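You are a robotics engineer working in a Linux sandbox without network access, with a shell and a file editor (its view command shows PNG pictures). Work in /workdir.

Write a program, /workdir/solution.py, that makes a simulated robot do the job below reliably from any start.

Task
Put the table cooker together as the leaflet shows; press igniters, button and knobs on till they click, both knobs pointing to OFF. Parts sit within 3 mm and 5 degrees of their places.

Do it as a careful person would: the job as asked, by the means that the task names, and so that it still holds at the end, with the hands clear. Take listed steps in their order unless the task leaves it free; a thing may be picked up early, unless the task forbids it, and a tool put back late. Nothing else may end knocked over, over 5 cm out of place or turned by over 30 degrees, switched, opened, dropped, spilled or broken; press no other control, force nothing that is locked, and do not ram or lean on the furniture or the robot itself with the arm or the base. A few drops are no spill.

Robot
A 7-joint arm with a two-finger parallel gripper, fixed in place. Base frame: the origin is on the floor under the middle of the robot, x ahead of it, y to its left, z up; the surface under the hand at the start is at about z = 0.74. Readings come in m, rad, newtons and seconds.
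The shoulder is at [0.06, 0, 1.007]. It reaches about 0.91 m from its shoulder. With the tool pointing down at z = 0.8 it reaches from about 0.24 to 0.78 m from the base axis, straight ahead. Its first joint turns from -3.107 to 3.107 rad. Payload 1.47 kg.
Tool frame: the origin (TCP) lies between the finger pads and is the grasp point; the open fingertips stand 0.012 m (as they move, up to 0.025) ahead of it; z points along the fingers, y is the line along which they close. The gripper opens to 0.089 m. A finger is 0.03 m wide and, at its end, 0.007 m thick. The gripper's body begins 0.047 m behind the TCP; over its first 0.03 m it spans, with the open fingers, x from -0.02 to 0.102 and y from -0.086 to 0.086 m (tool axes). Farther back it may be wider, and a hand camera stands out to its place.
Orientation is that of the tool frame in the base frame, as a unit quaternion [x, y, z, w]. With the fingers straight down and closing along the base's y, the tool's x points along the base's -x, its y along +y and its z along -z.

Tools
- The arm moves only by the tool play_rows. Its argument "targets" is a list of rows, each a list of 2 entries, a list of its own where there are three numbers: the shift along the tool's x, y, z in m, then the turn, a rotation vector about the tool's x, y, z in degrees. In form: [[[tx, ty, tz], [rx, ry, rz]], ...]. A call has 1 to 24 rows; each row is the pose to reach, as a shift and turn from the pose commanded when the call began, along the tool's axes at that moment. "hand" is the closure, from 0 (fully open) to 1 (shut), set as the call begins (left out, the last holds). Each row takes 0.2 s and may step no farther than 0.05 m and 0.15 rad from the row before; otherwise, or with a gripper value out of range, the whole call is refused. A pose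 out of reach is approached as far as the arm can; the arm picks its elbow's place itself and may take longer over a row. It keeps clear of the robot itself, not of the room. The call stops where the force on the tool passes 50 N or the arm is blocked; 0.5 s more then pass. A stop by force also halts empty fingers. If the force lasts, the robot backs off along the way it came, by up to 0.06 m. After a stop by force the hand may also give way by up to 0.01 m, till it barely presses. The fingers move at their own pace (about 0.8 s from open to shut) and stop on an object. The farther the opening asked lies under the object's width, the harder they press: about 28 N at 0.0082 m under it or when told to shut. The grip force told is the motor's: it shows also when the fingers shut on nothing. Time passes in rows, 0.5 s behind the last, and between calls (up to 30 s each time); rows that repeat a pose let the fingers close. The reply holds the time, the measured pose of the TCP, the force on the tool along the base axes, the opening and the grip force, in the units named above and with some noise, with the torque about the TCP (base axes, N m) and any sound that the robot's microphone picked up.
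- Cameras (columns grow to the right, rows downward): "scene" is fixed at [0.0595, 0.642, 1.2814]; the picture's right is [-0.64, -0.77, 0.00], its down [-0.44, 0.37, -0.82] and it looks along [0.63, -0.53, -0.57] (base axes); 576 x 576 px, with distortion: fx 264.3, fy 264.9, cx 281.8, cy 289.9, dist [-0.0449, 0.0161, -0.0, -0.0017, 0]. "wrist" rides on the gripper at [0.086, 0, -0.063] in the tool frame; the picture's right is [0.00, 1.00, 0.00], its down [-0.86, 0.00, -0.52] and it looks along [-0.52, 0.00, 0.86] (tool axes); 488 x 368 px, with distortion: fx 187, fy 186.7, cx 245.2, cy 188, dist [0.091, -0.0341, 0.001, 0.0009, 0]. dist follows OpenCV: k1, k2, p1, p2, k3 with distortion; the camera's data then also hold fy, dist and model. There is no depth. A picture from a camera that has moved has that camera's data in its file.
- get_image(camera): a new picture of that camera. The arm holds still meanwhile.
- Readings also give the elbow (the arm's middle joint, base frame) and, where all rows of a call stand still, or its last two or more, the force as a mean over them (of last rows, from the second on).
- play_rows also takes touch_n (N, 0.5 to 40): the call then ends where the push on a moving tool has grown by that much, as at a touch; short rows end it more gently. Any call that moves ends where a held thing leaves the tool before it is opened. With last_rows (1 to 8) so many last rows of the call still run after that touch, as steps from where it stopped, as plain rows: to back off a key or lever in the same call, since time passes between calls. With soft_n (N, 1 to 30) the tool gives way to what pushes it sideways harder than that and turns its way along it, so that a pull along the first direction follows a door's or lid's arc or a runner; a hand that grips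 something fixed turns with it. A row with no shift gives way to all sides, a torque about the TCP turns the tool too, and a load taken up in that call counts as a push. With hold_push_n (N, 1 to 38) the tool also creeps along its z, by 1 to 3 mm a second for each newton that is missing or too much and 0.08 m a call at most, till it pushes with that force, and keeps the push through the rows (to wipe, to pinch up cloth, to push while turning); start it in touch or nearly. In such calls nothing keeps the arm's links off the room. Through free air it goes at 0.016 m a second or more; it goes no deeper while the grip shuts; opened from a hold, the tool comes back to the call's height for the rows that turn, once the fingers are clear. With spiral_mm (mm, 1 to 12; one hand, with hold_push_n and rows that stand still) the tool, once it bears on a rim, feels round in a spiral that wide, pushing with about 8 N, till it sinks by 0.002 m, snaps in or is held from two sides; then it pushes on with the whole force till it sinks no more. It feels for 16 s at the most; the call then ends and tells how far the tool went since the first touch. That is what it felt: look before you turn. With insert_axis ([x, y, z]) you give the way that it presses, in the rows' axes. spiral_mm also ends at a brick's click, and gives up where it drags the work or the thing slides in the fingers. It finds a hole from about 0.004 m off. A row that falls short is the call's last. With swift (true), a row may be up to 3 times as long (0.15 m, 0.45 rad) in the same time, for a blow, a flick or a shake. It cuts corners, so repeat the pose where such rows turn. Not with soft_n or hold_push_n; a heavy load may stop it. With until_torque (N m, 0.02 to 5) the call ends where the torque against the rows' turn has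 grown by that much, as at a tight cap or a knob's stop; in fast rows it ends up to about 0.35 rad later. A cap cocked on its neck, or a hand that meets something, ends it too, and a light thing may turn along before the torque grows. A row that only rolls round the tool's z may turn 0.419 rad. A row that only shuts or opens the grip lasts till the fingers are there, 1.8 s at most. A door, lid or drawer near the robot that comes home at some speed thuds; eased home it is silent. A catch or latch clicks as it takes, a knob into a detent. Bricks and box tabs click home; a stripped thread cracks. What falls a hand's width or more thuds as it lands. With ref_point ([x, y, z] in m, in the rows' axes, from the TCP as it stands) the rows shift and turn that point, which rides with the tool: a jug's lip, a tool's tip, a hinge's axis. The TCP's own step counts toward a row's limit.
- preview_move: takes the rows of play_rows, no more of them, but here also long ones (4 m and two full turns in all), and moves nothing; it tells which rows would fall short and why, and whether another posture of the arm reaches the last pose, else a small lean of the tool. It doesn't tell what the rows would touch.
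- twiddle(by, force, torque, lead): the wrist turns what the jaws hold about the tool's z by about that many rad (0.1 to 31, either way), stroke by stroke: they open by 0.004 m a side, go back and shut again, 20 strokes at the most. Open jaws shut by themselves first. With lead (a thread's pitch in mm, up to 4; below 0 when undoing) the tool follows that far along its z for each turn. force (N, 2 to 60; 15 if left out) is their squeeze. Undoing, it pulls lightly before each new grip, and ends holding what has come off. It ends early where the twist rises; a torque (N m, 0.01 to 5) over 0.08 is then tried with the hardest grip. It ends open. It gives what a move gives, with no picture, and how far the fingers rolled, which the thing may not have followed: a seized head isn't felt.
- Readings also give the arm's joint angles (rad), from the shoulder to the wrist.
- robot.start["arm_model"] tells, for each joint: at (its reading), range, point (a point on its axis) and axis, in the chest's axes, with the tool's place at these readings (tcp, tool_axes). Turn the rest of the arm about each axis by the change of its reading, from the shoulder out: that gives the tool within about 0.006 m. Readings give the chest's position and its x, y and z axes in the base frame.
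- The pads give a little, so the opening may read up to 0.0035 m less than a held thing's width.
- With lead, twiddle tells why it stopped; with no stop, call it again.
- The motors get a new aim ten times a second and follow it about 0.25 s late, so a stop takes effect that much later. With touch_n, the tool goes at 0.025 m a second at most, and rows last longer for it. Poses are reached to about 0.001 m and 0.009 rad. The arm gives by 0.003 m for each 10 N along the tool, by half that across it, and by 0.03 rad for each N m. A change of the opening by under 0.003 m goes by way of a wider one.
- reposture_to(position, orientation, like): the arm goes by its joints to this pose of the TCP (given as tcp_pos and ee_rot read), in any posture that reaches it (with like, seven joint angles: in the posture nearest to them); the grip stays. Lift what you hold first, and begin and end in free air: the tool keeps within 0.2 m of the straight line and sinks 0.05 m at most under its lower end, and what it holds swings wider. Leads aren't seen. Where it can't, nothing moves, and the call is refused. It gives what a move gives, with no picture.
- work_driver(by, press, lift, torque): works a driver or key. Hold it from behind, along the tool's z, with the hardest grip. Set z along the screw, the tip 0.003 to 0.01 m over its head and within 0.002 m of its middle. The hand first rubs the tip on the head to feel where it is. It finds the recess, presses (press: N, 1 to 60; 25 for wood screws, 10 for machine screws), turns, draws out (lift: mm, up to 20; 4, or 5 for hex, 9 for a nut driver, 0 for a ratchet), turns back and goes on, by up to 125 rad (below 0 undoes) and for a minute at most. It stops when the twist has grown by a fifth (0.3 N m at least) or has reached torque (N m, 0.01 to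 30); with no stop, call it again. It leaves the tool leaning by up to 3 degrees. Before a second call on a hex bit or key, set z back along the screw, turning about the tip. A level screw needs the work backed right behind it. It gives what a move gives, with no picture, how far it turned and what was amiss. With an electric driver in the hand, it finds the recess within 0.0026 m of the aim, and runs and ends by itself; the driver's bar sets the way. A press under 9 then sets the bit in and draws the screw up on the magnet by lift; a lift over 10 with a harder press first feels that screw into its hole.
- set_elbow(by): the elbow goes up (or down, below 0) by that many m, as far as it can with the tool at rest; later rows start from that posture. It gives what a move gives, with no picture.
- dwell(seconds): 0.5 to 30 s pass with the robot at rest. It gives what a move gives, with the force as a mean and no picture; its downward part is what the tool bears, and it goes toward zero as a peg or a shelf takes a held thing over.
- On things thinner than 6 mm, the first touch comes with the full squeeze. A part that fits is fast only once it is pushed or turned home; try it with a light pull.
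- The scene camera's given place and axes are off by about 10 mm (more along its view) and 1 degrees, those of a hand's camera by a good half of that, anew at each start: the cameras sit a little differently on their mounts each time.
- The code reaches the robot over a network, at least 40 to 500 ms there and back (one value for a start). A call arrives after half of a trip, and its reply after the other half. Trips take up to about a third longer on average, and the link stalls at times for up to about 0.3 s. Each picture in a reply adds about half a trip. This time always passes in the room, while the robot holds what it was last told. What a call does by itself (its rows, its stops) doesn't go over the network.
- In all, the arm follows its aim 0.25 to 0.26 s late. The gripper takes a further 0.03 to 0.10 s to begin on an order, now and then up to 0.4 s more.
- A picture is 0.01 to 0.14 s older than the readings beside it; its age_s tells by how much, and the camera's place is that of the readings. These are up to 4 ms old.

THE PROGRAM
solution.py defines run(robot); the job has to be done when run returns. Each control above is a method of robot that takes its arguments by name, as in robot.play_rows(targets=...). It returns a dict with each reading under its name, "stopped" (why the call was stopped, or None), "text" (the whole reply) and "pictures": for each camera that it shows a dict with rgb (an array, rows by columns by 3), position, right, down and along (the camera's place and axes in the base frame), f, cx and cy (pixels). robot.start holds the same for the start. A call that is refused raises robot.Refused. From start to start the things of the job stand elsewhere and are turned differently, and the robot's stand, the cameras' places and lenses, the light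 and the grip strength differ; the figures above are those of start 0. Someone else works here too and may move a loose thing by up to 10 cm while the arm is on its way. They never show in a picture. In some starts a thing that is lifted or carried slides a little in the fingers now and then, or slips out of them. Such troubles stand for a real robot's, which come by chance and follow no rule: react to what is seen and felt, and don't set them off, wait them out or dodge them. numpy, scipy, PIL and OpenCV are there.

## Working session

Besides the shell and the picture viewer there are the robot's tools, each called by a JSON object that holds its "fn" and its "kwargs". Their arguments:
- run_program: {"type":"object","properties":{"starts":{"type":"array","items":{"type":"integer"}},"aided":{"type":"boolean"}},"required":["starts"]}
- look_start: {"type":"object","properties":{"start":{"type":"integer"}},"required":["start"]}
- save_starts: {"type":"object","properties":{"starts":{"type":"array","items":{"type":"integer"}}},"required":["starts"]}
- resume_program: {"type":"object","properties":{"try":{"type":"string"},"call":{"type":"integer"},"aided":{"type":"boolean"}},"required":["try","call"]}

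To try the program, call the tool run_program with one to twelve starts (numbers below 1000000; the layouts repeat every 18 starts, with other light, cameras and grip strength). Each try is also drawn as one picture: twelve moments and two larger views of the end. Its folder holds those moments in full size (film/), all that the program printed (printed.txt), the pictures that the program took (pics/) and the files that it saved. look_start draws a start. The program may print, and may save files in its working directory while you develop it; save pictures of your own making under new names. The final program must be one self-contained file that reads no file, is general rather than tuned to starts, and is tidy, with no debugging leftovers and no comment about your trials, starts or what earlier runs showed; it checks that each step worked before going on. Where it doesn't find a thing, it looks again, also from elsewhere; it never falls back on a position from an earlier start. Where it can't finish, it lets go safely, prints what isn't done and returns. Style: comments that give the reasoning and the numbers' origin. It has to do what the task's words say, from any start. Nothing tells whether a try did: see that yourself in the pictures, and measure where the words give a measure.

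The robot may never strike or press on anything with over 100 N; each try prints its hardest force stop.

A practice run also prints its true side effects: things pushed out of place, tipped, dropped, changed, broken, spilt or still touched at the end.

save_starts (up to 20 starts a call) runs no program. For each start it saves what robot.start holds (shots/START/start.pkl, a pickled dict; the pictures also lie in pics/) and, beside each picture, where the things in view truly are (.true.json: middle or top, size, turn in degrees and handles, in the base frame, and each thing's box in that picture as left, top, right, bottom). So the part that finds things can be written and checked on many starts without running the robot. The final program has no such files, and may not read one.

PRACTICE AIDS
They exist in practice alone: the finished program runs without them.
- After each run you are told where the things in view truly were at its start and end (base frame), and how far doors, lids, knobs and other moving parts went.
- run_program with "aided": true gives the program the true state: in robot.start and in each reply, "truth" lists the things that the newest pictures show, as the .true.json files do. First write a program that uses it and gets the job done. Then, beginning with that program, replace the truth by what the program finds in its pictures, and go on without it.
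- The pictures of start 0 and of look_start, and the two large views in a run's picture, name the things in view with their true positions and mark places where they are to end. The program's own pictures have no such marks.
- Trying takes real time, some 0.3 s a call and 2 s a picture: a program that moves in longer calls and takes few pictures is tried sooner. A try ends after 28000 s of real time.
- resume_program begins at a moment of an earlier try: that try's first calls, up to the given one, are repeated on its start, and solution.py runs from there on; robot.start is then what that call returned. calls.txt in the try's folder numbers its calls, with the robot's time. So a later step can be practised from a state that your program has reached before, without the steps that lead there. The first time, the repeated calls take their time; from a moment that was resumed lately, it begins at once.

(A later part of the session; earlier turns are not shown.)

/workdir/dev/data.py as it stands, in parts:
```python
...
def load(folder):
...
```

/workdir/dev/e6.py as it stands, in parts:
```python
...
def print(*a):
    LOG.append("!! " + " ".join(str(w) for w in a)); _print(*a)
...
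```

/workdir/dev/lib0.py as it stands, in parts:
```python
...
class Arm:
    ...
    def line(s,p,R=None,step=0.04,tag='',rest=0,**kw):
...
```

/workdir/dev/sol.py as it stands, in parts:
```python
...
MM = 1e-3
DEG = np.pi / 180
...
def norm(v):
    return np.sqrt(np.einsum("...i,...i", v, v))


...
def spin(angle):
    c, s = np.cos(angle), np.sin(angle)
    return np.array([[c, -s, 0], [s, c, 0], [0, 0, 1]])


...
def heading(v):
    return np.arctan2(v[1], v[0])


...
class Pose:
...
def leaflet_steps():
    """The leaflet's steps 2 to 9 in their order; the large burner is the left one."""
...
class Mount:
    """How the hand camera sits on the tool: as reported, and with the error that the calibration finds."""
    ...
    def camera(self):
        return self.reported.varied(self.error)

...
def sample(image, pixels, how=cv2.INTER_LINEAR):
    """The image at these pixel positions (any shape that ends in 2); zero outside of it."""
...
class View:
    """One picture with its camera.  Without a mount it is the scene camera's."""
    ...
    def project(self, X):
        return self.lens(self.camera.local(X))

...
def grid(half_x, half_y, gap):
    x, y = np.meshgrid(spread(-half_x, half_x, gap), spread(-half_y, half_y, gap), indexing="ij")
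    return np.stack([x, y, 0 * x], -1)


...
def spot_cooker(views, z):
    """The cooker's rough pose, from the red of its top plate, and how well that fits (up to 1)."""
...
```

View /workdir/runs/012_start5/film.png

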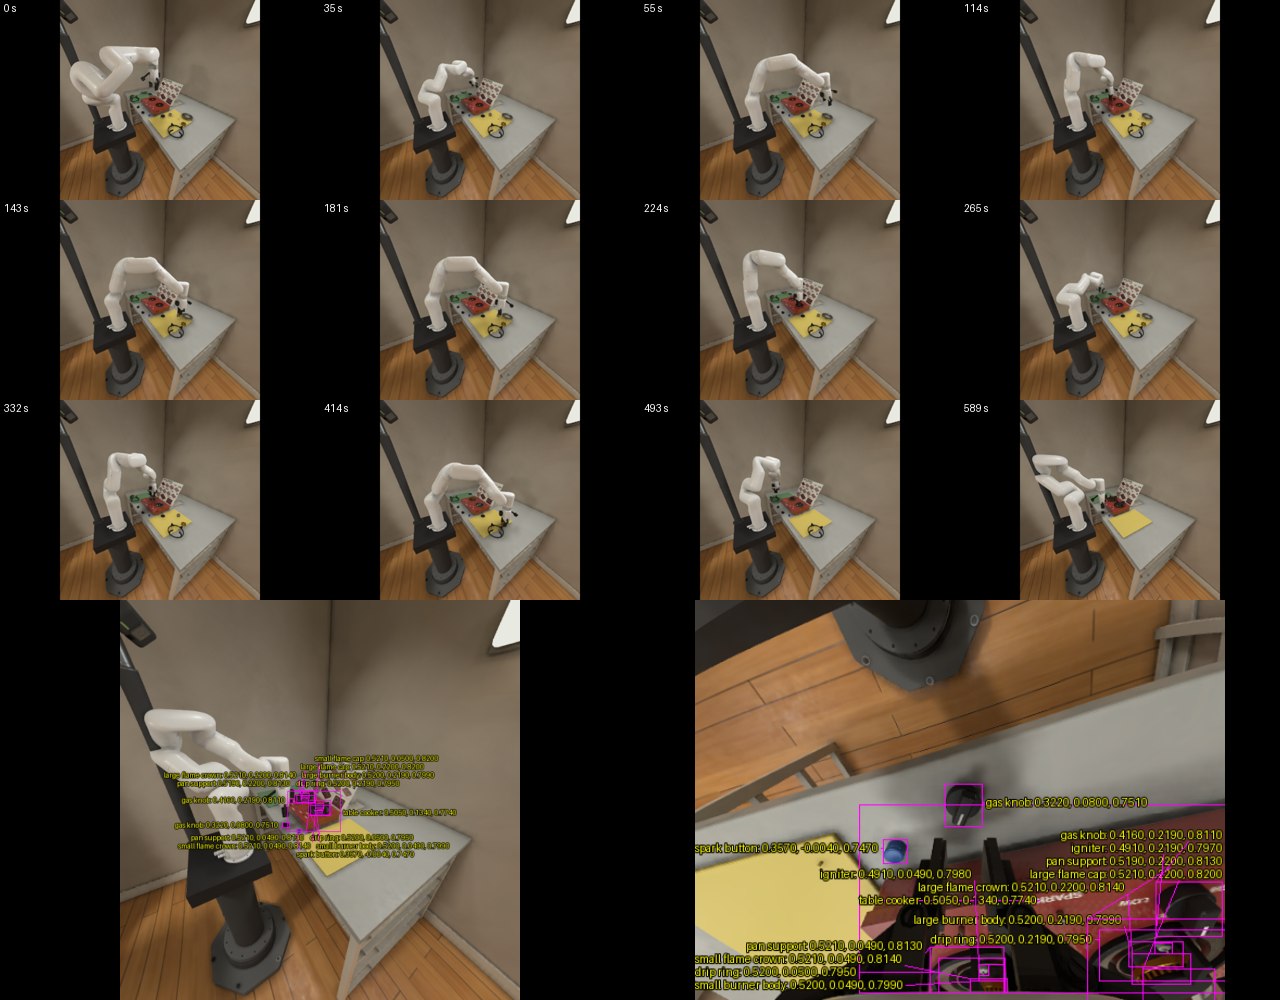

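```bash
cd /workdir/runs; cat 012_start6/log.txt | cut -c1-260 | head -30; tail -5 012_start6/calls.txt; ls 012_start6/film
```

```text
[41 p18 t106] fallen [([0.507, 0.292, 0.745], 90, 88, np.float64(0.53))]
[41 p18 t106] left igniter halt R 0.58 tilt 90 lean 56 34 roll 2.3 0.4 [ 0.368 -0.324  0.799]
[42 p18 t128] stop: stopped in row 14: the arm was blocked; the commanded pose is now the measured one
!! left igniter: the arm was stopped on its way (stopped in row 14: the arm was blocked)
[42 p18 t128] left igniter halt R 0.58 tilt 90 lean 56 34 roll 2.3 0.4 [ 0.368 -0.324  0.799]
[43 p18 t146] stop: stopped in row 2: the arm was blocked (hand on something outside); the commanded pose is now the measured one
!! left igniter: the arm was stopped on its way (stopped in row 2: the arm was blocked (hand on something outside))
[43 p18 t146] left igniter halt R 0.58 tilt 90 lean 56 34 roll 2.3 0.4 [ 0.368 -0.324  0.799]
[44 p18 t162] stop: stopped in row 2: the arm was blocked; the commanded pose is now the measured one
!! left igniter: the arm was stopped on its way (stopped in row 2: the arm was blocked)
[44 p18 t162] left igniter halt R 0.58 tilt 90 lean 56 34 roll 2.3 0.4 [ 0.368 -0.324  0.799]
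[45 p18 t177] stop: stopped in row 2: the arm was blocked (hand on something outside); the commanded pose is now the measured one
!! left igniter: the arm was stopped on its way (stopped in row 2: the arm was blocked (hand on something outside))
[45 p18 t177] left igniter halt R 0.58 tilt 90 lean 56 34 roll 2.3 0.4 [ 0.368 -0.324  0.799]
[46 p18 t192] stop: stopped in row 2: the arm was blocked; the commanded pose is now the measured one
!! left igniter: the arm was stopped on its way (stopped in row 2: the arm was blocked)
[46 p18 t192] left igniter halt R 0.58 tilt 90 lean 56 34 roll 2.3 0.4 [ 0.368 -0.324  0.799]
[47 p18 t210] stop: stopped in row 3: the arm was blocked; the commanded pose is now the measured one
!! left igniter: the arm was stopped on its way (stopped in row 3: the arm was blocked)
[47 p18 t210] left igniter halt R 0.58 tilt 90 lean 56 34 roll 2.3 0.4 [ 0.368 -0.324  0.799]
[48 p18 t223] stop: stopped in row 2: the arm was blocked (hand on something outside); the commanded pose is now the measured one
!! left igniter: the arm was stopped on its way (stopped in row 2: the arm was blocked (hand on something outside))
[48 p18 t223] left igniter halt R 0.58 tilt 90 lean 56 34 roll 2.3 0.4 [ 0.368 -0.324  0.799]
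[49 p18 t240] stop: stopped in row 2: the arm was blocked (hand on something outside); the commanded pose is now the measured one
!! left igniter: the arm was stopped on its way (stopped in row 2: the arm was blocked (hand on something outside))
!! Stopping: 8 attempts at the left igniter have failed
[50 p18 t241] stop: stopped in row 3: the arm was blocked; the commanded pose is now the measured one
!! Not done: left igniter, right igniter, left drip ring, right drip ring, large burner body, small burner body, large flame crown, small flame crown, large flame cap, small flame cap, left pan support, right pan support, left gas knob, right gas knob, spark b
46 192.4 s play_rows
47 209.7 s play_rows
48 223.2 s play_rows
49 239.6 s play_rows
50 240.6 s play_rows
00_0s.png
01_12s.png
02_21s.png
03_42s.png
04_53s.png
05_98s.png
06_106s.png
07_146s.png
08_177s.png
09_210s.png
10_223s.png
11_241s.png
```

View /workdir/runs/012_start6/film.png

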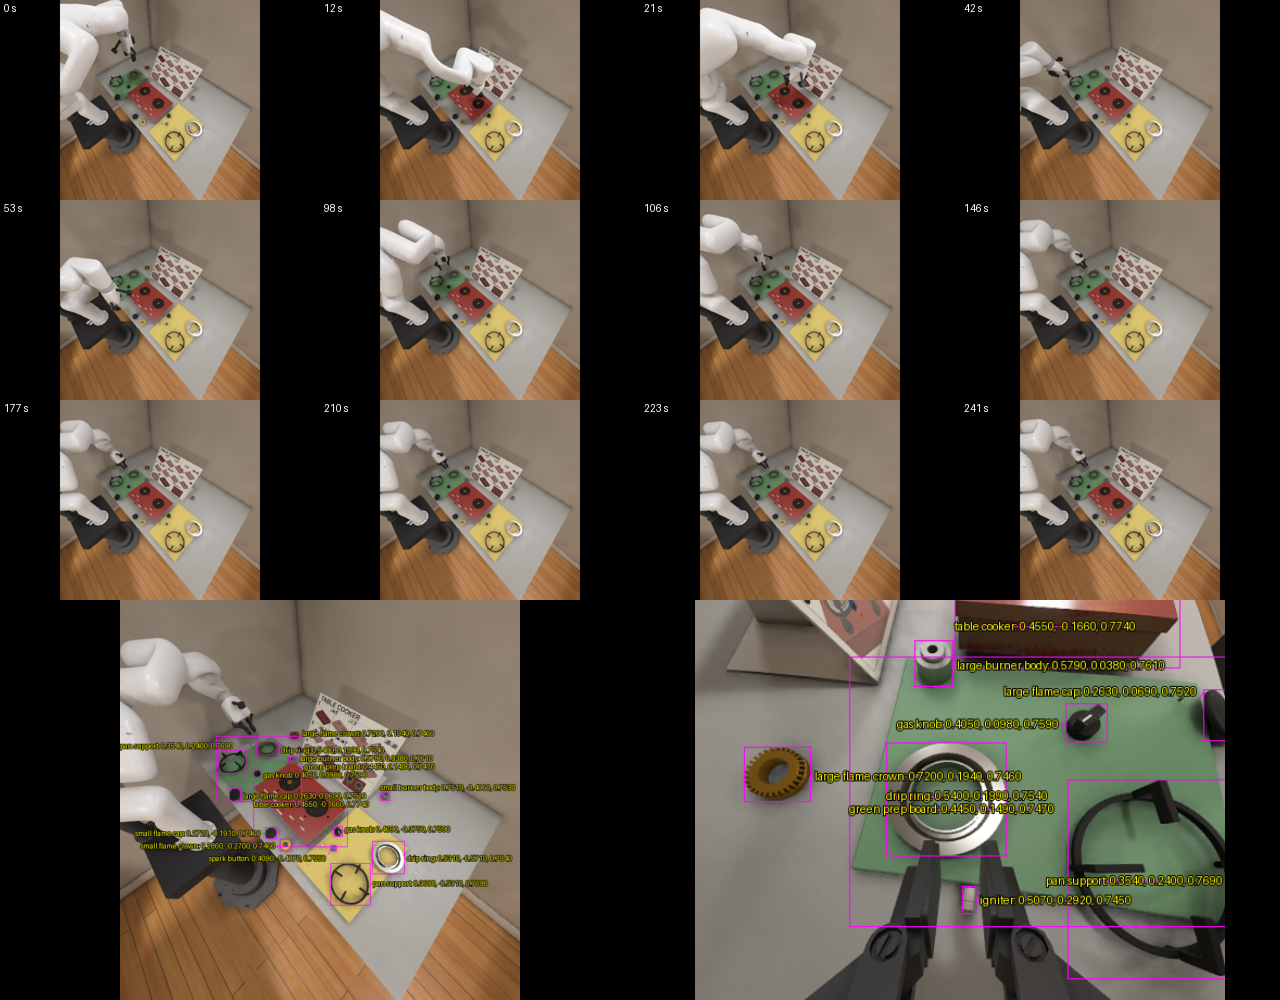

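```bash
cd /workdir/dev; cat data.py ov.py | head -90; ls ../shots | head -30; cat ../shots/6/pics/*scene.true.json | head -c 1500
```

```text
from sol import *
import pickle, glob, os, time
def runs():
    return {int(d.split('start')[1]):d for d in sorted(glob.glob('/workdir/runs/00[67]_start*'))}
def merged_truth(d):
    out=[]
    for T in [d['start'].get('truth') or []]+[t for _,t in d['truth']]:
        for t in T:
            if not any(o['name']==t['name'] and norm(np.array(o['centre'])-t['centre'])<0.003 for o in out): out.append(t)
    return out
def load(folder):
    d=pickle.load(open(folder+'/rec.pkl','rb')); mount=Mount(d['start'])
    views=[View(r['picture'],mount,r['reply']) if r['wrist'] else View(r['picture']) for r in d['rec']]
    first=[View(d['start']['pictures']['scene']),View(d['start']['pictures']['wrist'],mount,d['start'])]
    cache=folder+'/cal.pkl'
    if os.path.exists(cache): mount.reported,mount.bias,mount.error,cooker=pickle.load(open(cache,'rb'))
    else:
        cooker=calibrate(mount,[v for v in views if v.mount][:6],spot_cooker(first,0.8)[0]); pickle.dump((mount.reported,mount.bias,mount.error,cooker),open(cache,'wb'))
    for v in views+first: v.update()
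    return d,mount,first,views,cooker,merged_truth(d) if 'truth' in d else []
def setup(folder):
    d,mount,first,views,cooker,T=load(folder)
    table=Table(); table.cooker=Body(COOKER,cooker); table.z=cooker.p[2]-COOKER_HEIGHT
    cache=folder+'/tab.pkl'
    if os.path.exists(cache): L,table.grey,B=pickle.load(open(cache,'rb'))
    else:
        table.leaflet=Body(LEAFLET,spot_leaflet(first+views[:6],cooker)); fit_leaflet(views[:15],table); L=table.leaflet.pose
        table.grey=table_grey(views[6:15],table); B=[b.pose for b in find_boards(views[6:15],table)]
        pickle.dump((L,table.grey,B),open(cache,'wb'))
    table.leaflet=Body(LEAFLET,L); table.boards=[Body(BOARD,b) for b in B]
    return d,mount,views,table,T
from data import *
import sys,re
K={k.name:k for k in KINDS}
def entries(run,word):
    out=[]
    for l in open(f'/workdir/runs/{run}/log.txt'):
        m=re.match(r'\[\d+ p(\d+) t\d+\] (.*) (direct|halt)',l)
        if m: name=m.group(2).replace('left ','').replace('right ','')
        m=re.match(r'\[\d+ p(\d+) t\d+\] '+word,l)
        if m: out.append((name,int(m.group(1))-1))
    return out
def truth_at(d,i,name,near):
    T=[t for n,T in d['truth'] if n==i for t in T if t['name']==name]
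    return min(T,key=lambda t:norm(np.array(t['centre'])-near)) if T else None
def tile(v,kind,pose,px=400,over=True,half=None):
    c=v.project(pose(kind.shape.height/2*UP)); half=half or 1.35*max(kind.shape.radius,0.013)*190/norm(v.camera.p-pose.p)*1.1
    z=px/2/half; M=np.array([[z,0,px/2-z*c[0]],[0,z,px/2-z*c[1]]])
    im=cv2.warpAffine((255*(v.rgb[...,::-1]/255.)**0.6).astype('u1'),M,(px,px),flags=cv2.INTER_CUBIC)
    if over:
        P,_,_=seen_edges(kind.shape,pose,v,[])
        for q in v.project(pose(P)): cv2.circle(im,tuple(np.round(M@[*q,1]).astype(int)),1,(255,0,255),-1)
    return im
if __name__=='__main__':
    run=sys.argv[1]; d,mount,first,views,cooker,T=load('/workdir/runs/'+run); A=[];B=[]
    for name in sys.argv[2:]:
        i=[i for n,i in entries(run,'in hand') if n==name][0]; v=views[i]; k=K[name]
        t=truth_at(d,i,name,v.tool.p); pose=Pose(np.array(t['centre'])-t['size'][2]/2*UP,spin((t['yaw']+90)*DEG))
        p2,sh=fit_pose(k.shape,pose,[v],[0.001,0.001,0.0003,0.001,0.001,0.01],(2,1.5,1)); print(name,np.round((p2.p-pose.p)/MM,1),sh)
        A.append(tile(v,k,p2,over=False)); B.append(tile(v,k,p2))
    cv2.imwrite('/workdir/view/a.png',np.vstack([np.hstack(A),np.hstack(B)]))
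0
1
10
11
12
13
14
15
16
17
2
3
4
5
6
7
8
9
{"time_s": 0.0, "things": [{"name": "table cooker", "centre": [0.455, -0.166, 0.774], "size": [0.34, 0.234, 0.069], "yaw": -90.0, "tilt": 0, "foot_top_z": [0.74, 0.809], "box": [192, 232, 327, 355]}, {"name": "drip ring", "centre": [0.54, 0.199, 0.754], "size": [0.116, 0.113, 0.013], "yaw": -90.0, "tilt": 0, "foot_top_z": [0.748, 0.761], "box": [196, 203, 228, 226]}, {"name": "large burner body", "centre": [0.579, 0.038, 0.761], "size": [0.042, 0.042, 0.027], "yaw": -87.0, "tilt": 0, "foot_top_z": [0.748, 0.775], "box": [242, 225, 255, 235]}, {"name": "large flame crown", "centre": [0.72, 0.194, 0.746], "size": [0.056, 0.056, 0.012], "yaw": -51.0, "tilt": 0, "foot_top_z": [0.74, 0.752], "box": [244, 189, 258, 201]}, {"name": "large flame cap", "centre": [0.263, 0.069, 0.752], "size": [0.058, 0.058, 0.012], "yaw": -162.0, "tilt": 23, "foot_top_z": [0.732, 0.771], "box": [157, 271, 173, 289]}, {"name": "pan support", "centre": [0.354, 0.24, 0.769], "size": [0.135, 0.135, 0.042], "yaw": 10.0, "tilt": 0, "foot_top_z": [0.748, 0.79], "box": [142, 216, 181, 249]}, {"name": "drip ring", "centre": [0.531, -0.571, 0.754], "size": [0.116, 0.113, 0.013], "yaw": 113.0, "tilt": 0, "foot_top_z": [0.748, 0.761], "box": [363, 347, 409, 394]}, {"name": "small burner body", "centre": [0.751, -0.406, 0.753], "size": [0.034, 0.034, 0.027], "yaw": -150.0, "tilt": 0, "foot_top_z": [0.74, 0.767], "box": [375, 276, 388, 288]}, {"name": "small flame crown", "centre": [0.286, -0.27, 0.746], "size": [0
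```

```bash
cd /workdir/dev; export OMP_NUM_THREADS=1 OPENBLAS_NUM_THREADS=1; cat > w1.py <<'E'
from data import *
import json
tiles=[]
for s in range(18):
    st=pickle.load(open(f'../shots/{s}/start.pkl','rb'))
    T=json.load(open(glob.glob(f'../shots/{s}/pics/*scene.true.json')[0]))['things']
    c=[t for t in T if t['name']=='table cooker']
    v=View(st['pictures']['scene'])
    ck=spot_cooker([v,View(st['pictures']['wrist'],Mount(st),st)],0.8)[0]
    print(s,np.round(ck.p,3),round(heading(ck.R[:,0])/DEG),np.round(v.camera.p,2))
    g=grid(0.6,1.0,0.005)[::-1,::-1]+[ck.p[0]+0.1,ck.p[1],0.74]
    im=sample(v.rgb,v.project(g))[...,::-1].copy()
    im=(255*(im/255.)**0.7).astype('u1')
    for y in range(0,401,20): cv2.line(im,(y,0),(y,6 if y%100 else 14),(0,0,255),1)
    for y in range(0,241,20): cv2.line(im,(0,y),(6,y),(0,0,255),1)
    cv2.putText(im,str(s),(10,30),0,0.7,(0,255,255),2)
    tiles.append(im)
cv2.imwrite('/workdir/view/a.png',np.vstack([np.hstack(tiles[i:i+3]) for i in range(0,18,3)]))
E
timeout 500 python3 w1.py
```

```text
0 [0.546 0.18  0.8  ] 0 [0.06 0.64 1.28]
1 [0.444 0.042 0.8  ] 0 [0.06 0.49 1.28]
2 [0.45  0.144 0.8  ] 0 [0.22 0.5  1.44]
3 [0.336 0.378 0.8  ] 45 [ 0.4  -0.49  1.28]
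4 [0.54  0.078 0.8  ] 0 [0.4  0.49 1.44]
5 [0.504 0.132 0.8  ] 0 [ 0.06 -0.64  1.28]
6 [ 0.438 -0.162  0.8  ] 0 [ 0.23 -0.49  1.44]
7 [0.36  0.414 0.8  ] 48 [0.4  0.5  1.44]
8 [0.438 0.132 0.8  ] 0 [0.4  0.49 1.44]
9 [0.486 0.126 0.8  ] 0 [0.22 0.49 1.44]
10 [0.45 0.03 0.8 ] 0 [0.22 0.49 1.44]
11 [0.492 0.234 0.8  ] 0 [0.06 0.49 1.44]
12 [0.498 0.12  0.8  ] 0 [ 0.23 -0.64  1.28]
13 [0.498 0.252 0.8  ] 0 [0.06 0.64 1.28]
14 [0.444 0.138 0.8  ] 0 [0.06 0.64 1.28]
15 [0.45  0.036 0.8  ] 0 [0.23 0.49 1.28]
16 [0.33  0.462 0.8  ] 48 [ 0.4  -0.49  1.44]
17 [ 0.264 -0.36   0.8  ] -45 [ 0.22 -0.64  1.28]
```

View /workdir/view/a.png

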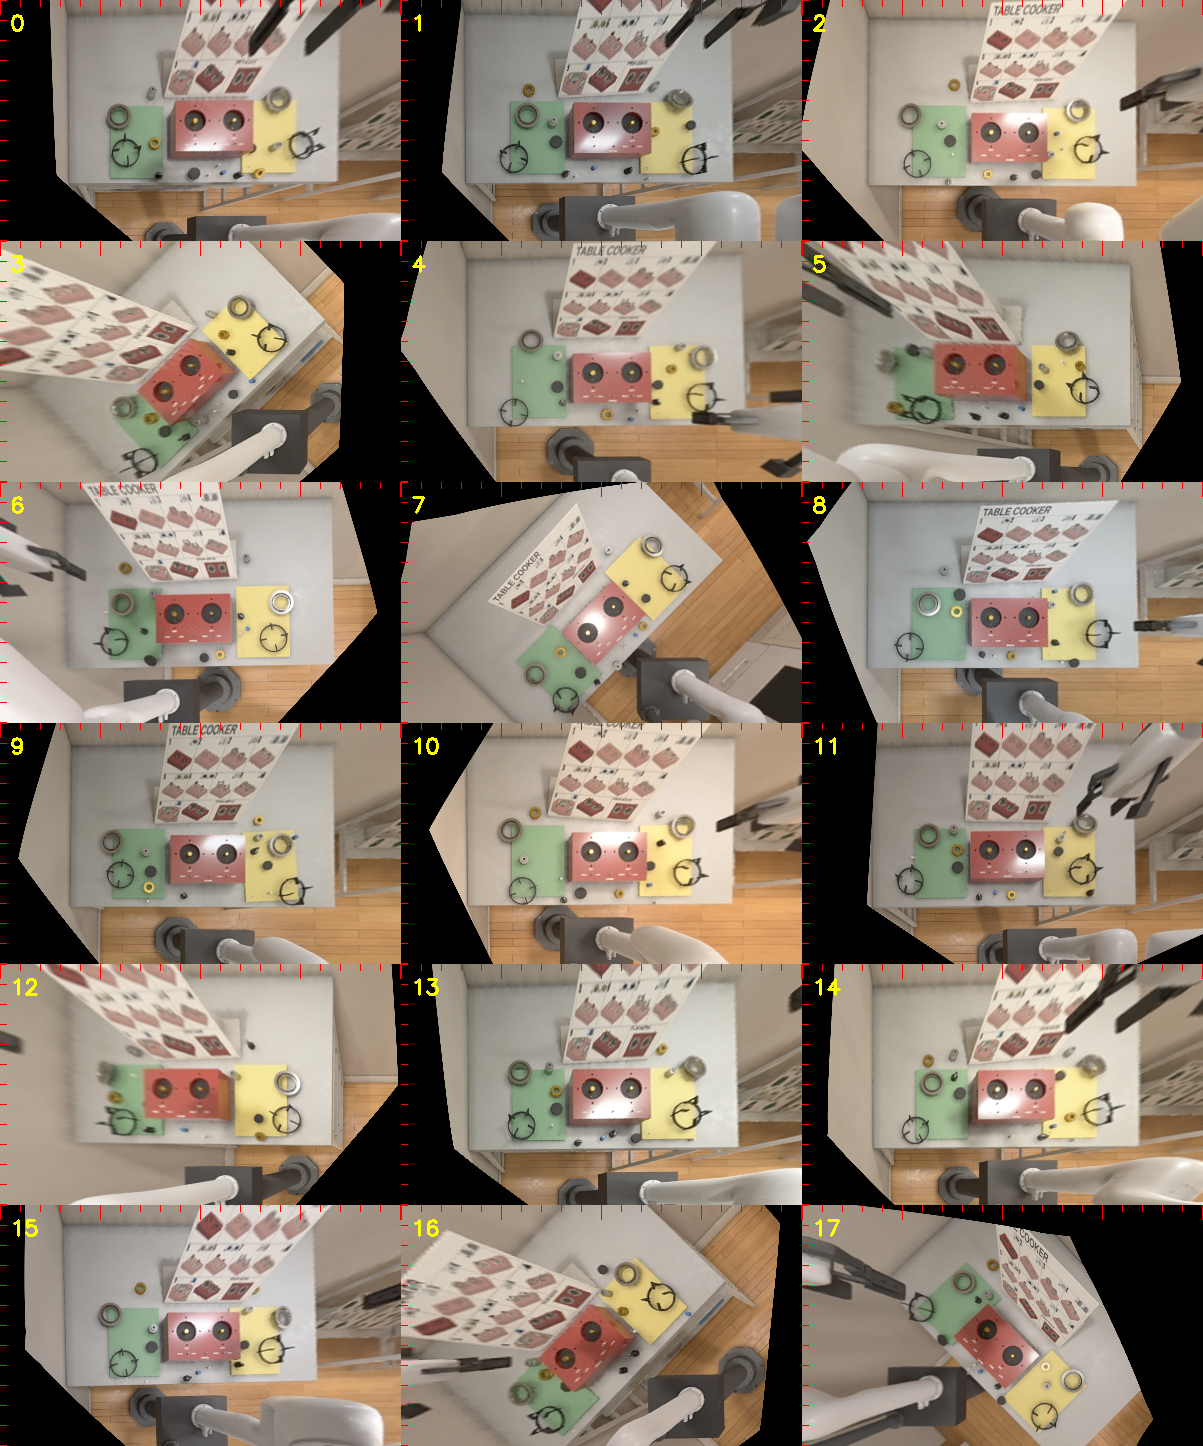

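```bash
cd /workdir/runs; sed -n 14,110p 012_start14/log.txt | cut -c1-200
```

```text
[88 p25 t167] grip 10.3 10.2 [-0.8  0.2  0.5] [0.8, -0.6, -0.1]
[92 p26 t173] in hand [0.61 0.34] [-0.3  0.1  0.2] [-0.1 -0.1 -0. ]
[92 p26 t173] cooker [-0.2 -0.2  0. ] [[0.87 0.6 ]]
[97 p26 t177] over [-0.2  0.2  0.3] [-0.   0.1  0.1]
[98 p26 t179] touch 8.8 drop 0.0 False
[99 p26 t184] spiral [-0.9  0.2 -0.7] True stopped in row 4: it sank and bears again, or is held from t
[103 p27 t187] seated [-0.4 -0.3  0. ] [ 0. -0.  0.] [0.69 0.69] 
[103 p27 t187] left drip ring direct R 0.74 tilt 0 lean 0 0 roll -0.0 -0.1 [0.47  0.219 0.789]
[105 p28 t193] hover [-0.2 -0.2  0.3] 0 0.65 0.74 3
[112 p28 t201] grip 25.0 25.5 [ 0.5 -0.3 -0. ] [0.5, -0.3, -0.3]
[116 p29 t206] in hand [0.85 0.85] [ 0.4 -0.1 -0.4] [-0.1 -0.1  0.1]
[116 p29 t206] cooker [-0.1  0.   0. ] [[0.69 0.59]]
[121 p29 t211] over [-0.5  0.3 -0.6] [ 0.  -0.  -0.1]
[122 p29 t213] touch 6.1 drop 6.0 False
[126 p30 t216] seated [-1.  -0.2  0.1] [ 0.3  0.7 -0. ] [0.76 0.76] 
[126 p30 t216] right drip ring direct R 0.68 tilt 7 lean 7 0 roll -0.0 0.0 [0.47  0.049 0.789]
[128 p31 t223] hover [-0.2 -0.1 -0.5] 9 0.58 0.7 2
[134 p31 t230] grip 24.8 25.5 [-0.  -0.2 -0.3] [0.0, 0.3, 0.5]
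[138 p32 t237] in hand [0.83 0.79] [-0.3  0.4  0. ] [-0.3  0.3 -0.1]
[138 p32 t237] cooker [-0.1 -0.2  0. ] [[0.68 0.35]]
[143 p32 t241] over [0.  0.4 0.6] [ 0.3 -0.4 -0.1]
[144 p32 t244] touch 6.1 drop 6.0 False
[148 p33 t247] seated [0.4 0.3 0. ] [ 0.4  0.6 -0. ] [0.82 0.82] 
[148 p33 t247] large burner body direct R 0.79 tilt 0 lean 10 10 roll 0.9 -0.0 [0.47  0.219 0.786]
[150 p34 t253] hover [-0.  -0.1 -0. ] 0 0.69 0.6 3
[157 p34 t261] grip 40.8 41.8 [ 0.4 -0.7 -1.2] [-0.6, 0.4, 0.1]
[161 p35 t266] in hand [0.67 0.65] [-0.1  0.1 -0.6] [0.  0.5 0. ]
[161 p35 t266] cooker [-0.1 -0.4  0. ] [[0.84 0.41]]
[164 p35 t269] over [ 0.1  0.3 -0.2] [-0.1  0.1  0.1]
[165 p35 t272] touch 0.7 drop 0.0 False
[169 p36 t276] seated [-0.3 -0.3  0. ] [-1.3  0.7  0. ] [0.7 0.7] 
[169 p36 t276] small burner body direct R 0.71 tilt 0 lean 0 0 roll -0.0 0.1 [0.47  0.049 0.786]
[171 p37 t281] hover [ 0.4 -0.  -0. ] 0 0.53 0.64 2
[179 p37 t289] grip 34.0 34.0 [ 0.3 -0.3  0.1] [-0.2, 0.1, 0.3]
[183 p38 t295] in hand [0.7 0.7] [ 0.5  0.1 -0.5] [ 0.2  0.3 -0. ]
[183 p38 t295] cooker [ 0.1 -0.2  0. ] [[0.76 0.41]]
[186 p38 t298] over [ 0.  -0.1 -0.1] [ 0.2 -0.2  0.2]
[187 p38 t301] touch 4.3 drop 0.0 False
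[192 p39 t306] seated [-0.1 -0.6  0. ] [-0.2  1.6 -0. ] [0.74 0.76] 
[198 p42 t318] fallen [([0.663, 0.516, 0.746], 0, -125, np.float64(0.62))]
[198 p42 t318] large flame crown direct R 0.84 tilt 0 lean 30 30 roll -0.1 -0.1 [0.47  0.219 0.808]
[200 p43 t324] hover [-0.2 -0.   0. ] 0 0.62 0.57 3
[204 p43 t330] grip 55.8 56.0 [0.3 0.3 0.1] [-0.8, -0.6, -0.5]
[208 p44 t335] in hand [0.62 0.58] [ 0.1  0.2 -0.6] [ 0.1 -0.1  0.1]
[208 p44 t335] cooker [ 0.5 -0.7  0. ] [[0.9  0.33]]
[211 p44 t338] stop: stopped in row 1: the force on the tool passed its limit at 50 N (the readings are from after the stop); the commanded pose is now the measured one
[213 p44 t341] stop: stopped in row 1: the force on the tool passed its limit at 50 N (the readings are from after the stop); the commanded pose is now the measured one
[213 p44 t341] over [-10.8   9.3  -6.1] [-1.1  2.5 -3.7]
[214 p44 t342] touch 4.3 drop 0.0 False
[215 p44 t346] spiral [-18.   14.1 -12. ] False stopped in row 4: it sank and bears again, or is held from t
[219 p45 t350] seated [-0.6  0.8  0. ] [-0.2  1.   0. ] [0.24 0.19] 
[225 p48 t361] seated [-0. -0.  0.] [-0.3  1.5  0. ] [0.19 0.19] 
[231 p51 t372] fallen []
!! large flame crown: it doesn't sit in its place
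!! No loose large flame crown is known; looking over the table again.
!! No loose large flame crown is known; looking over the table again.
[271 p69 t457] large flame crown direct R 0.43 tilt 13 lean 13 0 roll 0.6 -0.0 [0.47  0.219 0.808]
[273 p70 t490] hover [-0.2 -0.3 -0.1] 12 0.49 0.48 3
[278 p70 t497] grip 55.7 56.0 [ 0.2 -0.4  0.8] [0.1, 0.6, -0.1]
[282 p71 t501] in hand [0.58 0.53] [0.7 0.1 0.4] [0.  0.3 0. ]
[282 p71 t501] cooker [ 3.2 -1.1  0. ] [[0.32 0.52]]
[290 p73 t511] over [1.  0.7 1. ] [ 0.4 -0.8  0.2]
[291 p73 t512] touch 11.3 drop 0.0 False
[292 p73 t515] pull 
[294 p74 t516] in hand [0.51 0.49] [-0.6 -0.1 -1.5] [ 0.2 -0.5 -0. ]
[294 p74 t516] cooker [0.4 0.1 0. ] [[0.67 0.46]]
[299 p74 t521] over [0.7 0.5 1.9] [-0.1 -0.9 -0.3]
[300 p74 t522] touch 12.4 drop 0.0 False
[301 p74 t524] pull 
[303 p75 t526] in hand [0.59 0.53] [ 0.4  0.1 -0.7] [-0.2 -1.2 -0. ]
[303 p75 t526] cooker [0.2 0.2 0. ] [[0.67 0.46]]
[308 p75 t530] over [0.8 0.3 2.3] [-0.4 -0.8 -0.2]
[309 p75 t531] touch 12.9 drop 0.0 False
[310 p75 t534] pull 
!! large flame crown: it didn't go into its place
[312 p75 t542] set down 0.7 0.002
[321 p78 t555] fallen [([0.306, 0.394, 0.754], 0, -131, np.float64(0.55))]
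[321 p78 t555] large flame crown direct R 0.5 tilt 0 lean 0 0 roll -0.0 -0.0 [0.475 0.216 0.808]
[323 p79 t561] hover [ 0.1 -0.   0.1] 0 0.55 0.53 3
[329 p79 t568] grip 55.5 56.0 [-0.2  0.3 -0.6] [0.0, -0.3, 2.8]
[334 p80 t574] in hand [0.55 0.5 ] [-0.3  0.1 -0.3] [0.3 0.1 0. ]
[334 p80 t574] cooker [0.4 0.1 0. ] [[0.67 0.47]]
[339 p80 t578] over [-1.1 -0.8 -0.3] [-0.1 -0.9 -0. ]
[340 p80 t579] touch 10.4 drop 0.0 False
[341 p80 t582] pull 
[343 p81 t583] in hand [0.5  0.43] [ 0.1 -0.1 -2. ] [ 0.1 -1.5 -0. ]
[343 p81 t583] cooker [0.3 0.2 0. ] [[0.71 0.47]]
[348 p81 t587] over [0.6 0.6 1.7] [-0.4 -0.7 -0. ]
[349 p81 t588] touch 12.3 drop 0.0 False
[350 p81 t591] pull 
[352 p82 t592] in hand [0.54 0.43] [ 0.8  0.1 -0.8] [ 0.1 -1.1  0. ]
[352 p82 t592] cooker [ 0.4 -0.1  0. ] [[0.69 0.45]]
[357 p82 t596] over [0.5 0.4 2.4] [-0.5 -1.  -0. ]
[358 p82 t597] touch 13.0 drop 0.0 False
[359 p82 t600] pull 
!! large flame crown: it didn't go into its place
[361 p82 t608] set down 1.1 0.002
```

```bash
cd /workdir/runs; grep -n -B6 -A6 "stop:" 012_start12/log.txt | cut -c1-200; grep -n -B9 -A5 "didn't go\|no clear" 012_start1/log.txt | cut -c1-200; grep -n -B5 -A3 "no clear" 012_start13/log.txt | cut -c1-200; cd ../dev; python3 -c "
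import pickle,numpy as np
s=pickle.load(open('../shots/0/start.pkl','rb'))
for k,v in s['arm_model'].items(): print(k,np.round(v,4).tolist())
print(s.keys())"
```

```text
17-[78 p23 t174] touch 6.1 drop 0.0 False
18-[79 p23 t177] push [0.9 0.3 6.1] False [0.3, -0.3, 1.2]
19-[80 p23 t180] pull 
20-[82 p24 t181] in hand [0.67 0.67] [ 0.1 -0.  -0.1] [ 0.1 -0.  -0. ]
21-[82 p24 t181] cooker [-0.5  0.3  0. ] [[0.76 0.54]]
22-[87 p24 t186] over [-0.2 -0.8  0.5] [ 0.  -0.   0.1]
23-[88 p24 t188] touch 6.1 drop 0.0 False
24-[89 p24 t191] push [ 0.2 -0.7  6.1] False [0.1, 0.4, 2.3]
25-[90 p24 t194] pull 
26:!! left igniter: it didn't go into its place
27-[92 p24 t204] set down -0.6 0.0
28-[101 p27 t219] fallen [([0.243, -0.182, 0.75], 0, -106, np.float64(0.71))]
29-[101 p27 t219] left igniter direct R 0.3 tilt 0 lean 0 0 roll 0.0 0.3 [0.442 0.119 0.786]
30-[103 p28 t227] hover [-0.  0.  0.] 0 0.71 0.71 3
31-[107 p28 t233] grip 10.3 10.2 [-0.1  0.1  0.3] [0.2, -0.3, -0.1]
--
128-[381 p73 t634] right pan support direct R 0.57 tilt 6 lean 6 0 roll -0.1 -0.1 [ 0.47  -0.051  0.792]
129-[383 p74 t647] hover [-0.1 -0.1 -0.3] 5 0.69 0.72 3
130-[388 p74 t654] grip 6.0 5.6 [-0.1  0.1 -0.4] [0.4, -0.7, -0.1]
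131-[392 p75 t661] in hand [0.73 0.73] [ 0.   0.1 -0.3] [0.2 0.4 0.1]
132-[392 p75 t661] cooker [-0.   0.4  0. ] [[0.89 0.41]]
133-[397 p75 t666] over [ 0.6 -0.1  0.2] [0.4 0.3 0.2]
134-[398 p75 t669] touch 0.4 drop 0.0 False
135-[402 p76 t673] seated [-0.5  1.8  0.1] [-0. -0. -0.] [0.71 0.71] 
136-[402 p76 t673] left gas knob direct R 0.35 tilt 27 lean 27 0 roll -1.2 -2.8 [0.366 0.119 0.8  ]
137:!! left gas knob: there is no clear way for the arm
138-[402 p76 t673] left gas knob direct R 0.35 tilt 27 lean 27 0 roll 1.9 0.4 [0.366 0.119 0.8  ]
139:!! left gas knob: there is no clear way for the arm
140-[402 p76 t673] left gas knob direct R 0.35 tilt 27 lean 27 0 roll 0.3 -1.2 [0.366 0.119 0.8  ]
141-[404 p77 t678] hover [-0.3  0.  -1.2] 28 0.52 0.43 3
142-[409 p77 t686] grip 30.5 29.4 [-0.6 -0.  -0.1] [-0.2, 0.3, 0.5]
143-[413 p78 t691] in hand [0.82 0.81] [-0.8 -0.1  0.3] [0.3 4.  0.1]
144-[416 p79 t694] in hand [0.81 0.81] [-0.5 -0.   0.5] [0.2 1.5 0.2]
57-[170 p42 t330] cooker [0.1 0.1 0. ] [[0.66 0.47]]
58-[175 p42 t336] over [-0.4 -0.4 -0.5] [-0.1  0.3 -0. ]
59-[176 p42 t339] touch 0.5 drop 0.0 False
60-[180 p43 t343] seated [ 0.1 -0.6  0. ] [-1.3  2.2 -0. ] [0.65 0.65] 
61-[180 p43 t343] small flame crown direct R 0.76 tilt 0 lean 0 0 roll -0.6 0.1 [0.52  0.149 0.808]
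62:!! small flame crown: there is no clear way for the arm
63-[180 p43 t343] small flame crown direct R 0.76 tilt 0 lean 0 0 roll 1.0 0.1 [0.52  0.149 0.808]
64-[182 p44 t351] hover [-0.1  0.3 -0. ] 0 0.61 0.66 2
65-[185 p44 t358] grip 43.5 44.0 [-0.  -0.3  0.3] [0.2, -0.5, -0.3]
at [0.8124, 0.0234, 0.0058, 1.634, -0.0002, 1.4844, -2.3236]
range [[-3.0543, 3.0543], [-2.0246, 2.0595], [-3.0543, 3.0543], [-0.0524, 3.159], [-3.0543, 3.0543], [-1.6581, 3.1067], [-3.0543, 3.0543]]
point [[0.06, 0.0, 0.0], [0.06, 0.0, 0.0], [0.0647, 0.005, 0.2929], [0.1006, 0.0433, 0.2917], [0.3384, 0.2972, 0.3393], [0.3384, 0.2972, 0.3393], [0.3903, 0.3527, 0.2423]]
axis [[0.0, 0.0, 1.0], [-0.726, 0.6877, 0.0], [0.0161, 0.0169, 0.9997], [-0.7299, 0.6835, 0.0001], [0.6809, 0.7272, -0.0863], [-0.73, 0.6835, -0.0001], [0.0001, 0.0, -1.0]]Traceback (most recent call last):
  File "<string>", line 4, in <module>
    for k,v in s['arm_model'].items(): print(k,np.round(v,4).tolist())
                                               ~~~~~~~~^^^^^
    return _wrapfunc(a, 'round', decimals=decimals, out=out)
    return _wrapit(obj, method, *args, **kwds)
    result = getattr(arr, method)(*args, **kwds)
numpy._core._exceptions._UFuncOutputCastingError: Cannot cast ufunc 'multiply' output from dtype('float64') to dtype('bool') with casting rule 'same_kind'
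```

```bash
cd /workdir/runs; grep -n "stop:" 012_start12/log.txt; cat 012_start12/printed.txt; grep -n "touch\|push\|spiral\|pull" 012_start12/log.txt | cut -c1-150; sed -n 1,27p 012_start1/log.txt | cut -c1-200;  cd ../dev; python3 -c "
import pickle,numpy as np
s=pickle.load(open('../shots/0/start.pkl','rb'))
for k,v in s['arm_model'].items(): print(k,v)
print(s.keys())" | cut -c1-600
```

```text
The cooker is assembled.
calls 397 time 667.4 1461 cpu 95
8:[56 p20 t131] touch 0.0 drop 0.0 True
17:[83 p26 t176] touch 8.5 drop 0.0 False
18:[84 p26 t181] spiral [-1.3  0.2 -0.7] True stopped in row 4: it sank and bears again, or is held from t
26:[109 p29 t217] touch 8.0 drop 8.0 False
34:[129 p32 t250] touch 6.2 drop 6.0 False
42:[154 p35 t286] touch 0.7 drop 0.0 False
50:[176 p38 t317] touch 14.9 drop 0.0 False
51:[177 p38 t326] spiral [-1.5 -1.2 -0.1] False stopped in row 4: it sank and bears again, or is held from t
59:[202 p41 t360] touch 0.7 drop 0.0 False
67:[220 p44 t387] touch 0.4 drop 0.0 False
75:[243 p47 t418] touch 1.1 drop 2.0 False
83:[263 p50 t447] touch 0.9 drop 2.0 False
91:[286 p53 t479] touch 0.4 drop 0.0 False
99:[310 p56 t514] touch 0.6 drop 0.0 False
107:[332 p59 t542] touch 8.3 drop 0.0 False
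108:[333 p59 t548] spiral [-1.9  0.1 -0.3] True stopped in row 4: it sank and bears again, or is held from t
116:[356 p62 t591] touch 9.5 drop 0.0 False
117:[357 p62 t595] spiral [-1.8  0.8  0.3] True stopped in row 4: the force on the tool passed its limit at 
126:[388 p66 t639] touch 8.8 drop 0.0 False
127:[389 p66 t657] spiral [-0.6  1.2  3.7] False None
128:[390 p66 t659] push [-0.1  0.9 -1.2] True [-1.6, -0.5, 11.1]
[44 p18 t110] fallen [([0.257, 0.171, 0.75], 0, -119, np.float64(0.64))]
[44 p18 t110] left igniter direct R 0.31 tilt 0 lean 0 0 roll -0.1 0.3 [0.442 0.119 0.786]
[46 p19 t118] hover [-0.2 -0.   0. ] 0 0.64 0.61 3
[53 p19 t126] grip 10.3 10.2 [ 0.7  0.6 -0.4] [0.1, 0.0, 0.9]
[57 p20 t132] in hand [0.54 0.55] [-2. -0.  2.] [-0.   0.3  0. ]
[59 p21 t134] in hand [0.61 0.6 ] [ 0.1 -0.   0. ] [-0.  -0.4  0. ]
[59 p21 t134] cooker [-0.3  0.2  0. ] [[0.9  0.55]]
[64 p21 t139] over [-0.3 -0.4 -0.3] [ 0.2  0.3 -0.4]
[65 p21 t141] touch 6.9 drop 0.0 False
[66 p21 t158] spiral [-6.  -5.3  3.4] False None
[67 p21 t161] push [-6.  -5.4  3.3] False [-0.5, -0.8, 1.2]
[68 p21 t164] pull 
[70 p22 t165] in hand [0.47 0.65] [-0.4  0.1 -0.9] [-0.   8.5  0. ]
[72 p23 t167] in hand [0.6  0.62] [-1.  -0.3  0.9] [ 0.3  0.6 -0. ]
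[72 p23 t167] cooker [-0.5  0.3  0. ] [[0.75 0.5 ]]
[77 p23 t172] over [ 0.1  0.  -0.5] [ 0.4 -0.   0.1]
[78 p23 t174] touch 6.1 drop 0.0 False
[79 p23 t177] push [0.9 0.3 6.1] False [0.3, -0.3, 1.2]
[80 p23 t180] pull 
[82 p24 t181] in hand [0.67 0.67] [ 0.1 -0.  -0.1] [ 0.1 -0.  -0. ]
[82 p24 t181] cooker [-0.5  0.3  0. ] [[0.76 0.54]]
[87 p24 t186] over [-0.2 -0.8  0.5] [ 0.  -0.   0.1]
[88 p24 t188] touch 6.1 drop 0.0 False
[89 p24 t191] push [ 0.2 -0.7  6.1] False [0.1, 0.4, 2.3]
[90 p24 t194] pull 
!! left igniter: it didn't go into its place
[92 p24 t204] set down -0.6 0.0
at [0.81245, 0.02339, 0.00576, 1.63398, -0.00017, 1.4844, -2.32356]
range [[-3.05433, 3.05433], [-2.02458, 2.05949], [-3.05433, 3.05433], [-0.05236, 3.15905], [-3.05433, 3.05433], [-1.65806, 3.10669], [-3.05433, 3.05433]]
point [[0.06, 0.0, 0.0], [0.06, 0.0, 0.0], [0.0647, 0.005, 0.2929], [0.1006, 0.0433, 0.2917], [0.3384, 0.2972, 0.3393], [0.3384, 0.2972, 0.3393], [0.3903, 0.3527, 0.2423]]
axis [[0.0, 0.0, 1.0], [-0.726, 0.6877, 0.0], [0.0161, 0.0169, 0.9997], [-0.7299, 0.6835, 0.0001], [0.6809, 0.7272, -0.0863], [-0.73, 0.6835, -0.0001], [0.0001, 0.0, -1.0]]
slides [False, False, False, False, False, False, False]
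tcp [0.3903, 0.3527, 0.0925]
tool_axes [[-1.0, -0.0003, -0.0001], [-0.0003, 1.0, 0.0], [0.0001, 0.0, -1.0]]
dict_keys(['stopped', 'text', 'time_s', 'tcp_pos', 'ee_rot', 'ft_force', 'moment', 'width', 'finger_force', 'joint angles', 'elbow', 'chest position', 'chest axes', 'pictures', 'arm_model'])
```

```bash
cd /workdir/runs; grep -n -B5 -A1 "spiral" 012_start12/log.txt | cut -c1-130; cd ../dev; export OMP_NUM_THREADS=1; cat > w2.py <<'E'
from data import *
import sys
for run in sorted(glob.glob(sys.argv[1])):
    d=pickle.load(open(run+'/rec.pkl','rb'))
    if not d['truth']: continue
    ck=[t for n,T in d['truth'] for t in T if t['name']=='table cooker'][-1]
    R=spin((ck['yaw']+90)*DEG); C=Pose(np.array([*ck['centre'][:2],0.8])-R@[0.007,0,0],R)
    out=[]
    for s in leaflet_steps():
        p=(C@s.pose).p
        c=[t for n,T in d['truth'][-12:] for t in T if t['name']==s.kind.name and norm((np.array(t['centre'])-p)[:2])<0.02]
        out.append('%.1f'%(norm((np.array(c[-1]['centre'])-p)[:2])/MM) if c else ' - ')
    print(run[-12:],' '.join(out))
E
timeout 500 python3 w2.py '../runs/01[02]_start*'
```

```text
13-[76 p25 t164] grip 10.5 10.2 [-0.2 -0.9  0.3] [-0.5, 0.2, 1.0]
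14-[80 p26 t171] in hand [0.49 0.36] [-0.6 -0.2 -0.2] [-0.  -1.5 -0. ]
15-[80 p26 t171] cooker [ 0.  -0.2  0. ] [[0.85 0.46]]
16-[82 p26 t174] over [-0.4 -0.   0.1] [ 0.4 -0.2 -0.3]
17-[83 p26 t176] touch 8.5 drop 0.0 False
18:[84 p26 t181] spiral [-1.3  0.2 -0.7] True stopped in row 4: it sank and bears again, or is held from t
19-[88 p27 t185] seated [-0.3 -0.7  0. ] [-0.  0.  0.] [0.85 0.85] 
--
46-[165 p37 t303] grip 32.7 34.0 [-0.1 -0.  -0.6] [-0.5, 0.3, 1.0]
47-[170 p38 t310] in hand [0.78 0.78] [ 0.3  0.1 -0.5] [ 0.2 -0.4  0. ]
48-[170 p38 t310] cooker [-0.2  0.   0. ] [[0.91 0.38]]
49-[175 p38 t315] over [ 0.5 -0.  -0.4] [-0.2 -0.1  0.4]
50-[176 p38 t317] touch 14.9 drop 0.0 False
51:[177 p38 t326] spiral [-1.5 -1.2 -0.1] False stopped in row 4: it sank and bears again, or is held from t
52-[181 p39 t330] seated [-1.9  0.5  0. ] [ 0.1  0.8 -0. ] [0.82 0.82] 
--
103-[322 p58 t530] grip 12.2 11.2 [-0.1 -0.  -0.3] [0.5, 1.0, 1.1]
104-[326 p59 t535] in hand [0.65 0.67] [-1.5  0.   0.6] [ 0.1  0.2 -0.1]
105-[326 p59 t535] cooker [-0.5 -0.4  0. ] [[0.88 0.2 ]]
106-[331 p59 t541] over [ 0.5 -0.3  0.6] [0.2 0.2 0.2]
107-[332 p59 t542] touch 8.3 drop 0.0 False
108:[333 p59 t548] spiral [-1.9  0.1 -0.3] True stopped in row 4: it sank and bears again, or is held from t
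109-[337 p60 t551] seated [-1.2 -0.2  0. ] [-0.9  1.   0. ] [0.77 0.74] 1.55
--
112-[344 p61 t565] grip 12.0 11.2 [-0.1  0.4 -0.2] [-0.5, -0.6, 0.0]
113-[350 p62 t584] in hand [0.48 0.47] [-0.  -0.1 -0.3] [-0.2  3.5  0. ]
114-[350 p62 t584] cooker [-0.6 -0.4  0. ] [[0.82 0.36]]
115-[355 p62 t589] over [ 0.7 -0.5 -0.1] [-0.1  0.   0.2]
116-[356 p62 t591] touch 9.5 drop 0.0 False
117:[357 p62 t595] spiral [-1.8  0.8  0.3] True stopped in row 4: the force on the tool passed its limit at 
118-[361 p63 t600] seated [-1.5  0.6  0. ] [-0.7 -1.2 -0.1] [0.72 0.68] 1.39
--
122-[379 p65 t628] in hand [0.51 0.55] [-0.5 -0.1  1. ] [  0.2 -11.6   0. ]
123-[382 p66 t632] in hand [0.7 0.7] [ 0.1 -0.   0. ] [ 0.2 -0.2  0. ]
124-[382 p66 t632] cooker [-2.  -0.5  0. ] [[0.63 0.25]]
125-[387 p66 t638] over [ 0.8 -0.3 -0.5] [ 0.1  0.3 -0.1]
126-[388 p66 t639] touch 8.8 drop 0.0 False
127:[389 p66 t657] spiral [-0.6  1.2  3.7] False None
128-[390 p66 t659] push [-0.1  0.9 -1.2] True [-1.6, -0.5, 11.1]
s/010_start0 0.5 0.5 1.0 1.0 0.0 0.0 1.4 1.0 1.4 2.0 0.0 1.4 0.0 0.0 0.0
s/010_start1 9.6  -   -   -   -   -   -   -   -   -   -   -   -   -   - 
/010_start10 0.5 0.5 1.4 1.0 1.0 1.4 1.0 0.0 1.4 0.0 1.0 1.0 0.0 0.0 0.0
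s/010_start2 0.5 0.5 1.4 1.4 1.0 0.0 1.0 1.0 2.0 1.0 1.0 0.0 0.0 0.0 0.0
s/010_start3 0.7 0.7 1.5 0.9 0.6 0.9 0.6 1.5 0.6 0.6 0.6 0.9 0.2 0.2 0.1
s/010_start4 0.5 0.5 0.0 1.4 0.0 0.0 1.0 1.0 0.0 1.0 1.0 1.0 0.0 0.0 0.0
s/010_start5 0.5  -  1.0 0.0 1.0 1.0 2.0 8.1  -   -   -   -   -   -   - 
s/010_start7 0.8 0.8 0.9 1.7 0.6 0.6 1.4 1.5 1.4 0.6 0.6 0.6 0.8 0.2 0.1
s/012_start1 0.5 0.5 0.0 0.0 0.0 1.0 1.0 1.0 1.0 1.0 1.0 1.0 0.0 0.0 0.0
/012_start11  -   -   -   -   -   -   -   -   -   -   -   -   -   -   - 
/012_start12 1.0 0.2 0.6 1.5 1.4 0.5 0.6 1.5 1.4 1.9 1.4 1.3 0.7 0.7 0.6
/012_start13 0.5 0.5 1.0 1.0 0.0 1.0 0.0 0.0 1.4 0.0 1.0 1.0 0.0  -   - 
/012_start14  -  0.8  -  0.6 0.6 0.6 2.0  -   -   -   -   -   -   -   - 
/012_start15 0.5 0.5 0.0 1.0 1.0 0.0 1.4 0.0 2.2 0.0 2.0 1.4 0.0 0.0 0.0
/012_start16 0.7 0.7 0.9 0.9 0.6 0.6 0.6 0.9 0.6 0.9 0.9 0.6 0.2 0.2 0.1
/012_start17 0.7 0.6 0.6 1.5 0.9 1.4 1.7 1.4 1.7 1.4 1.5 1.4 0.2 0.2 0.1
s/012_start5 0.5 0.5 0.0 1.0 0.0 0.0 1.4 1.0 1.4 1.4 1.4 1.0 0.0  -   - 
s/012_start6  -   -   -   -   -   -   -   -   -   -   -   -   -   -   - 
s/012_start8  -  0.5 1.0 0.0 1.0 0.0 1.0 0.0 1.0 1.0 1.4 1.0 0.0  -   - 
s/012_start9 0.5 0.5 2.0 1.0 1.4 1.0 2.0 1.0 2.0 1.0 1.4 1.4 1.0 0.0 0.0
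```

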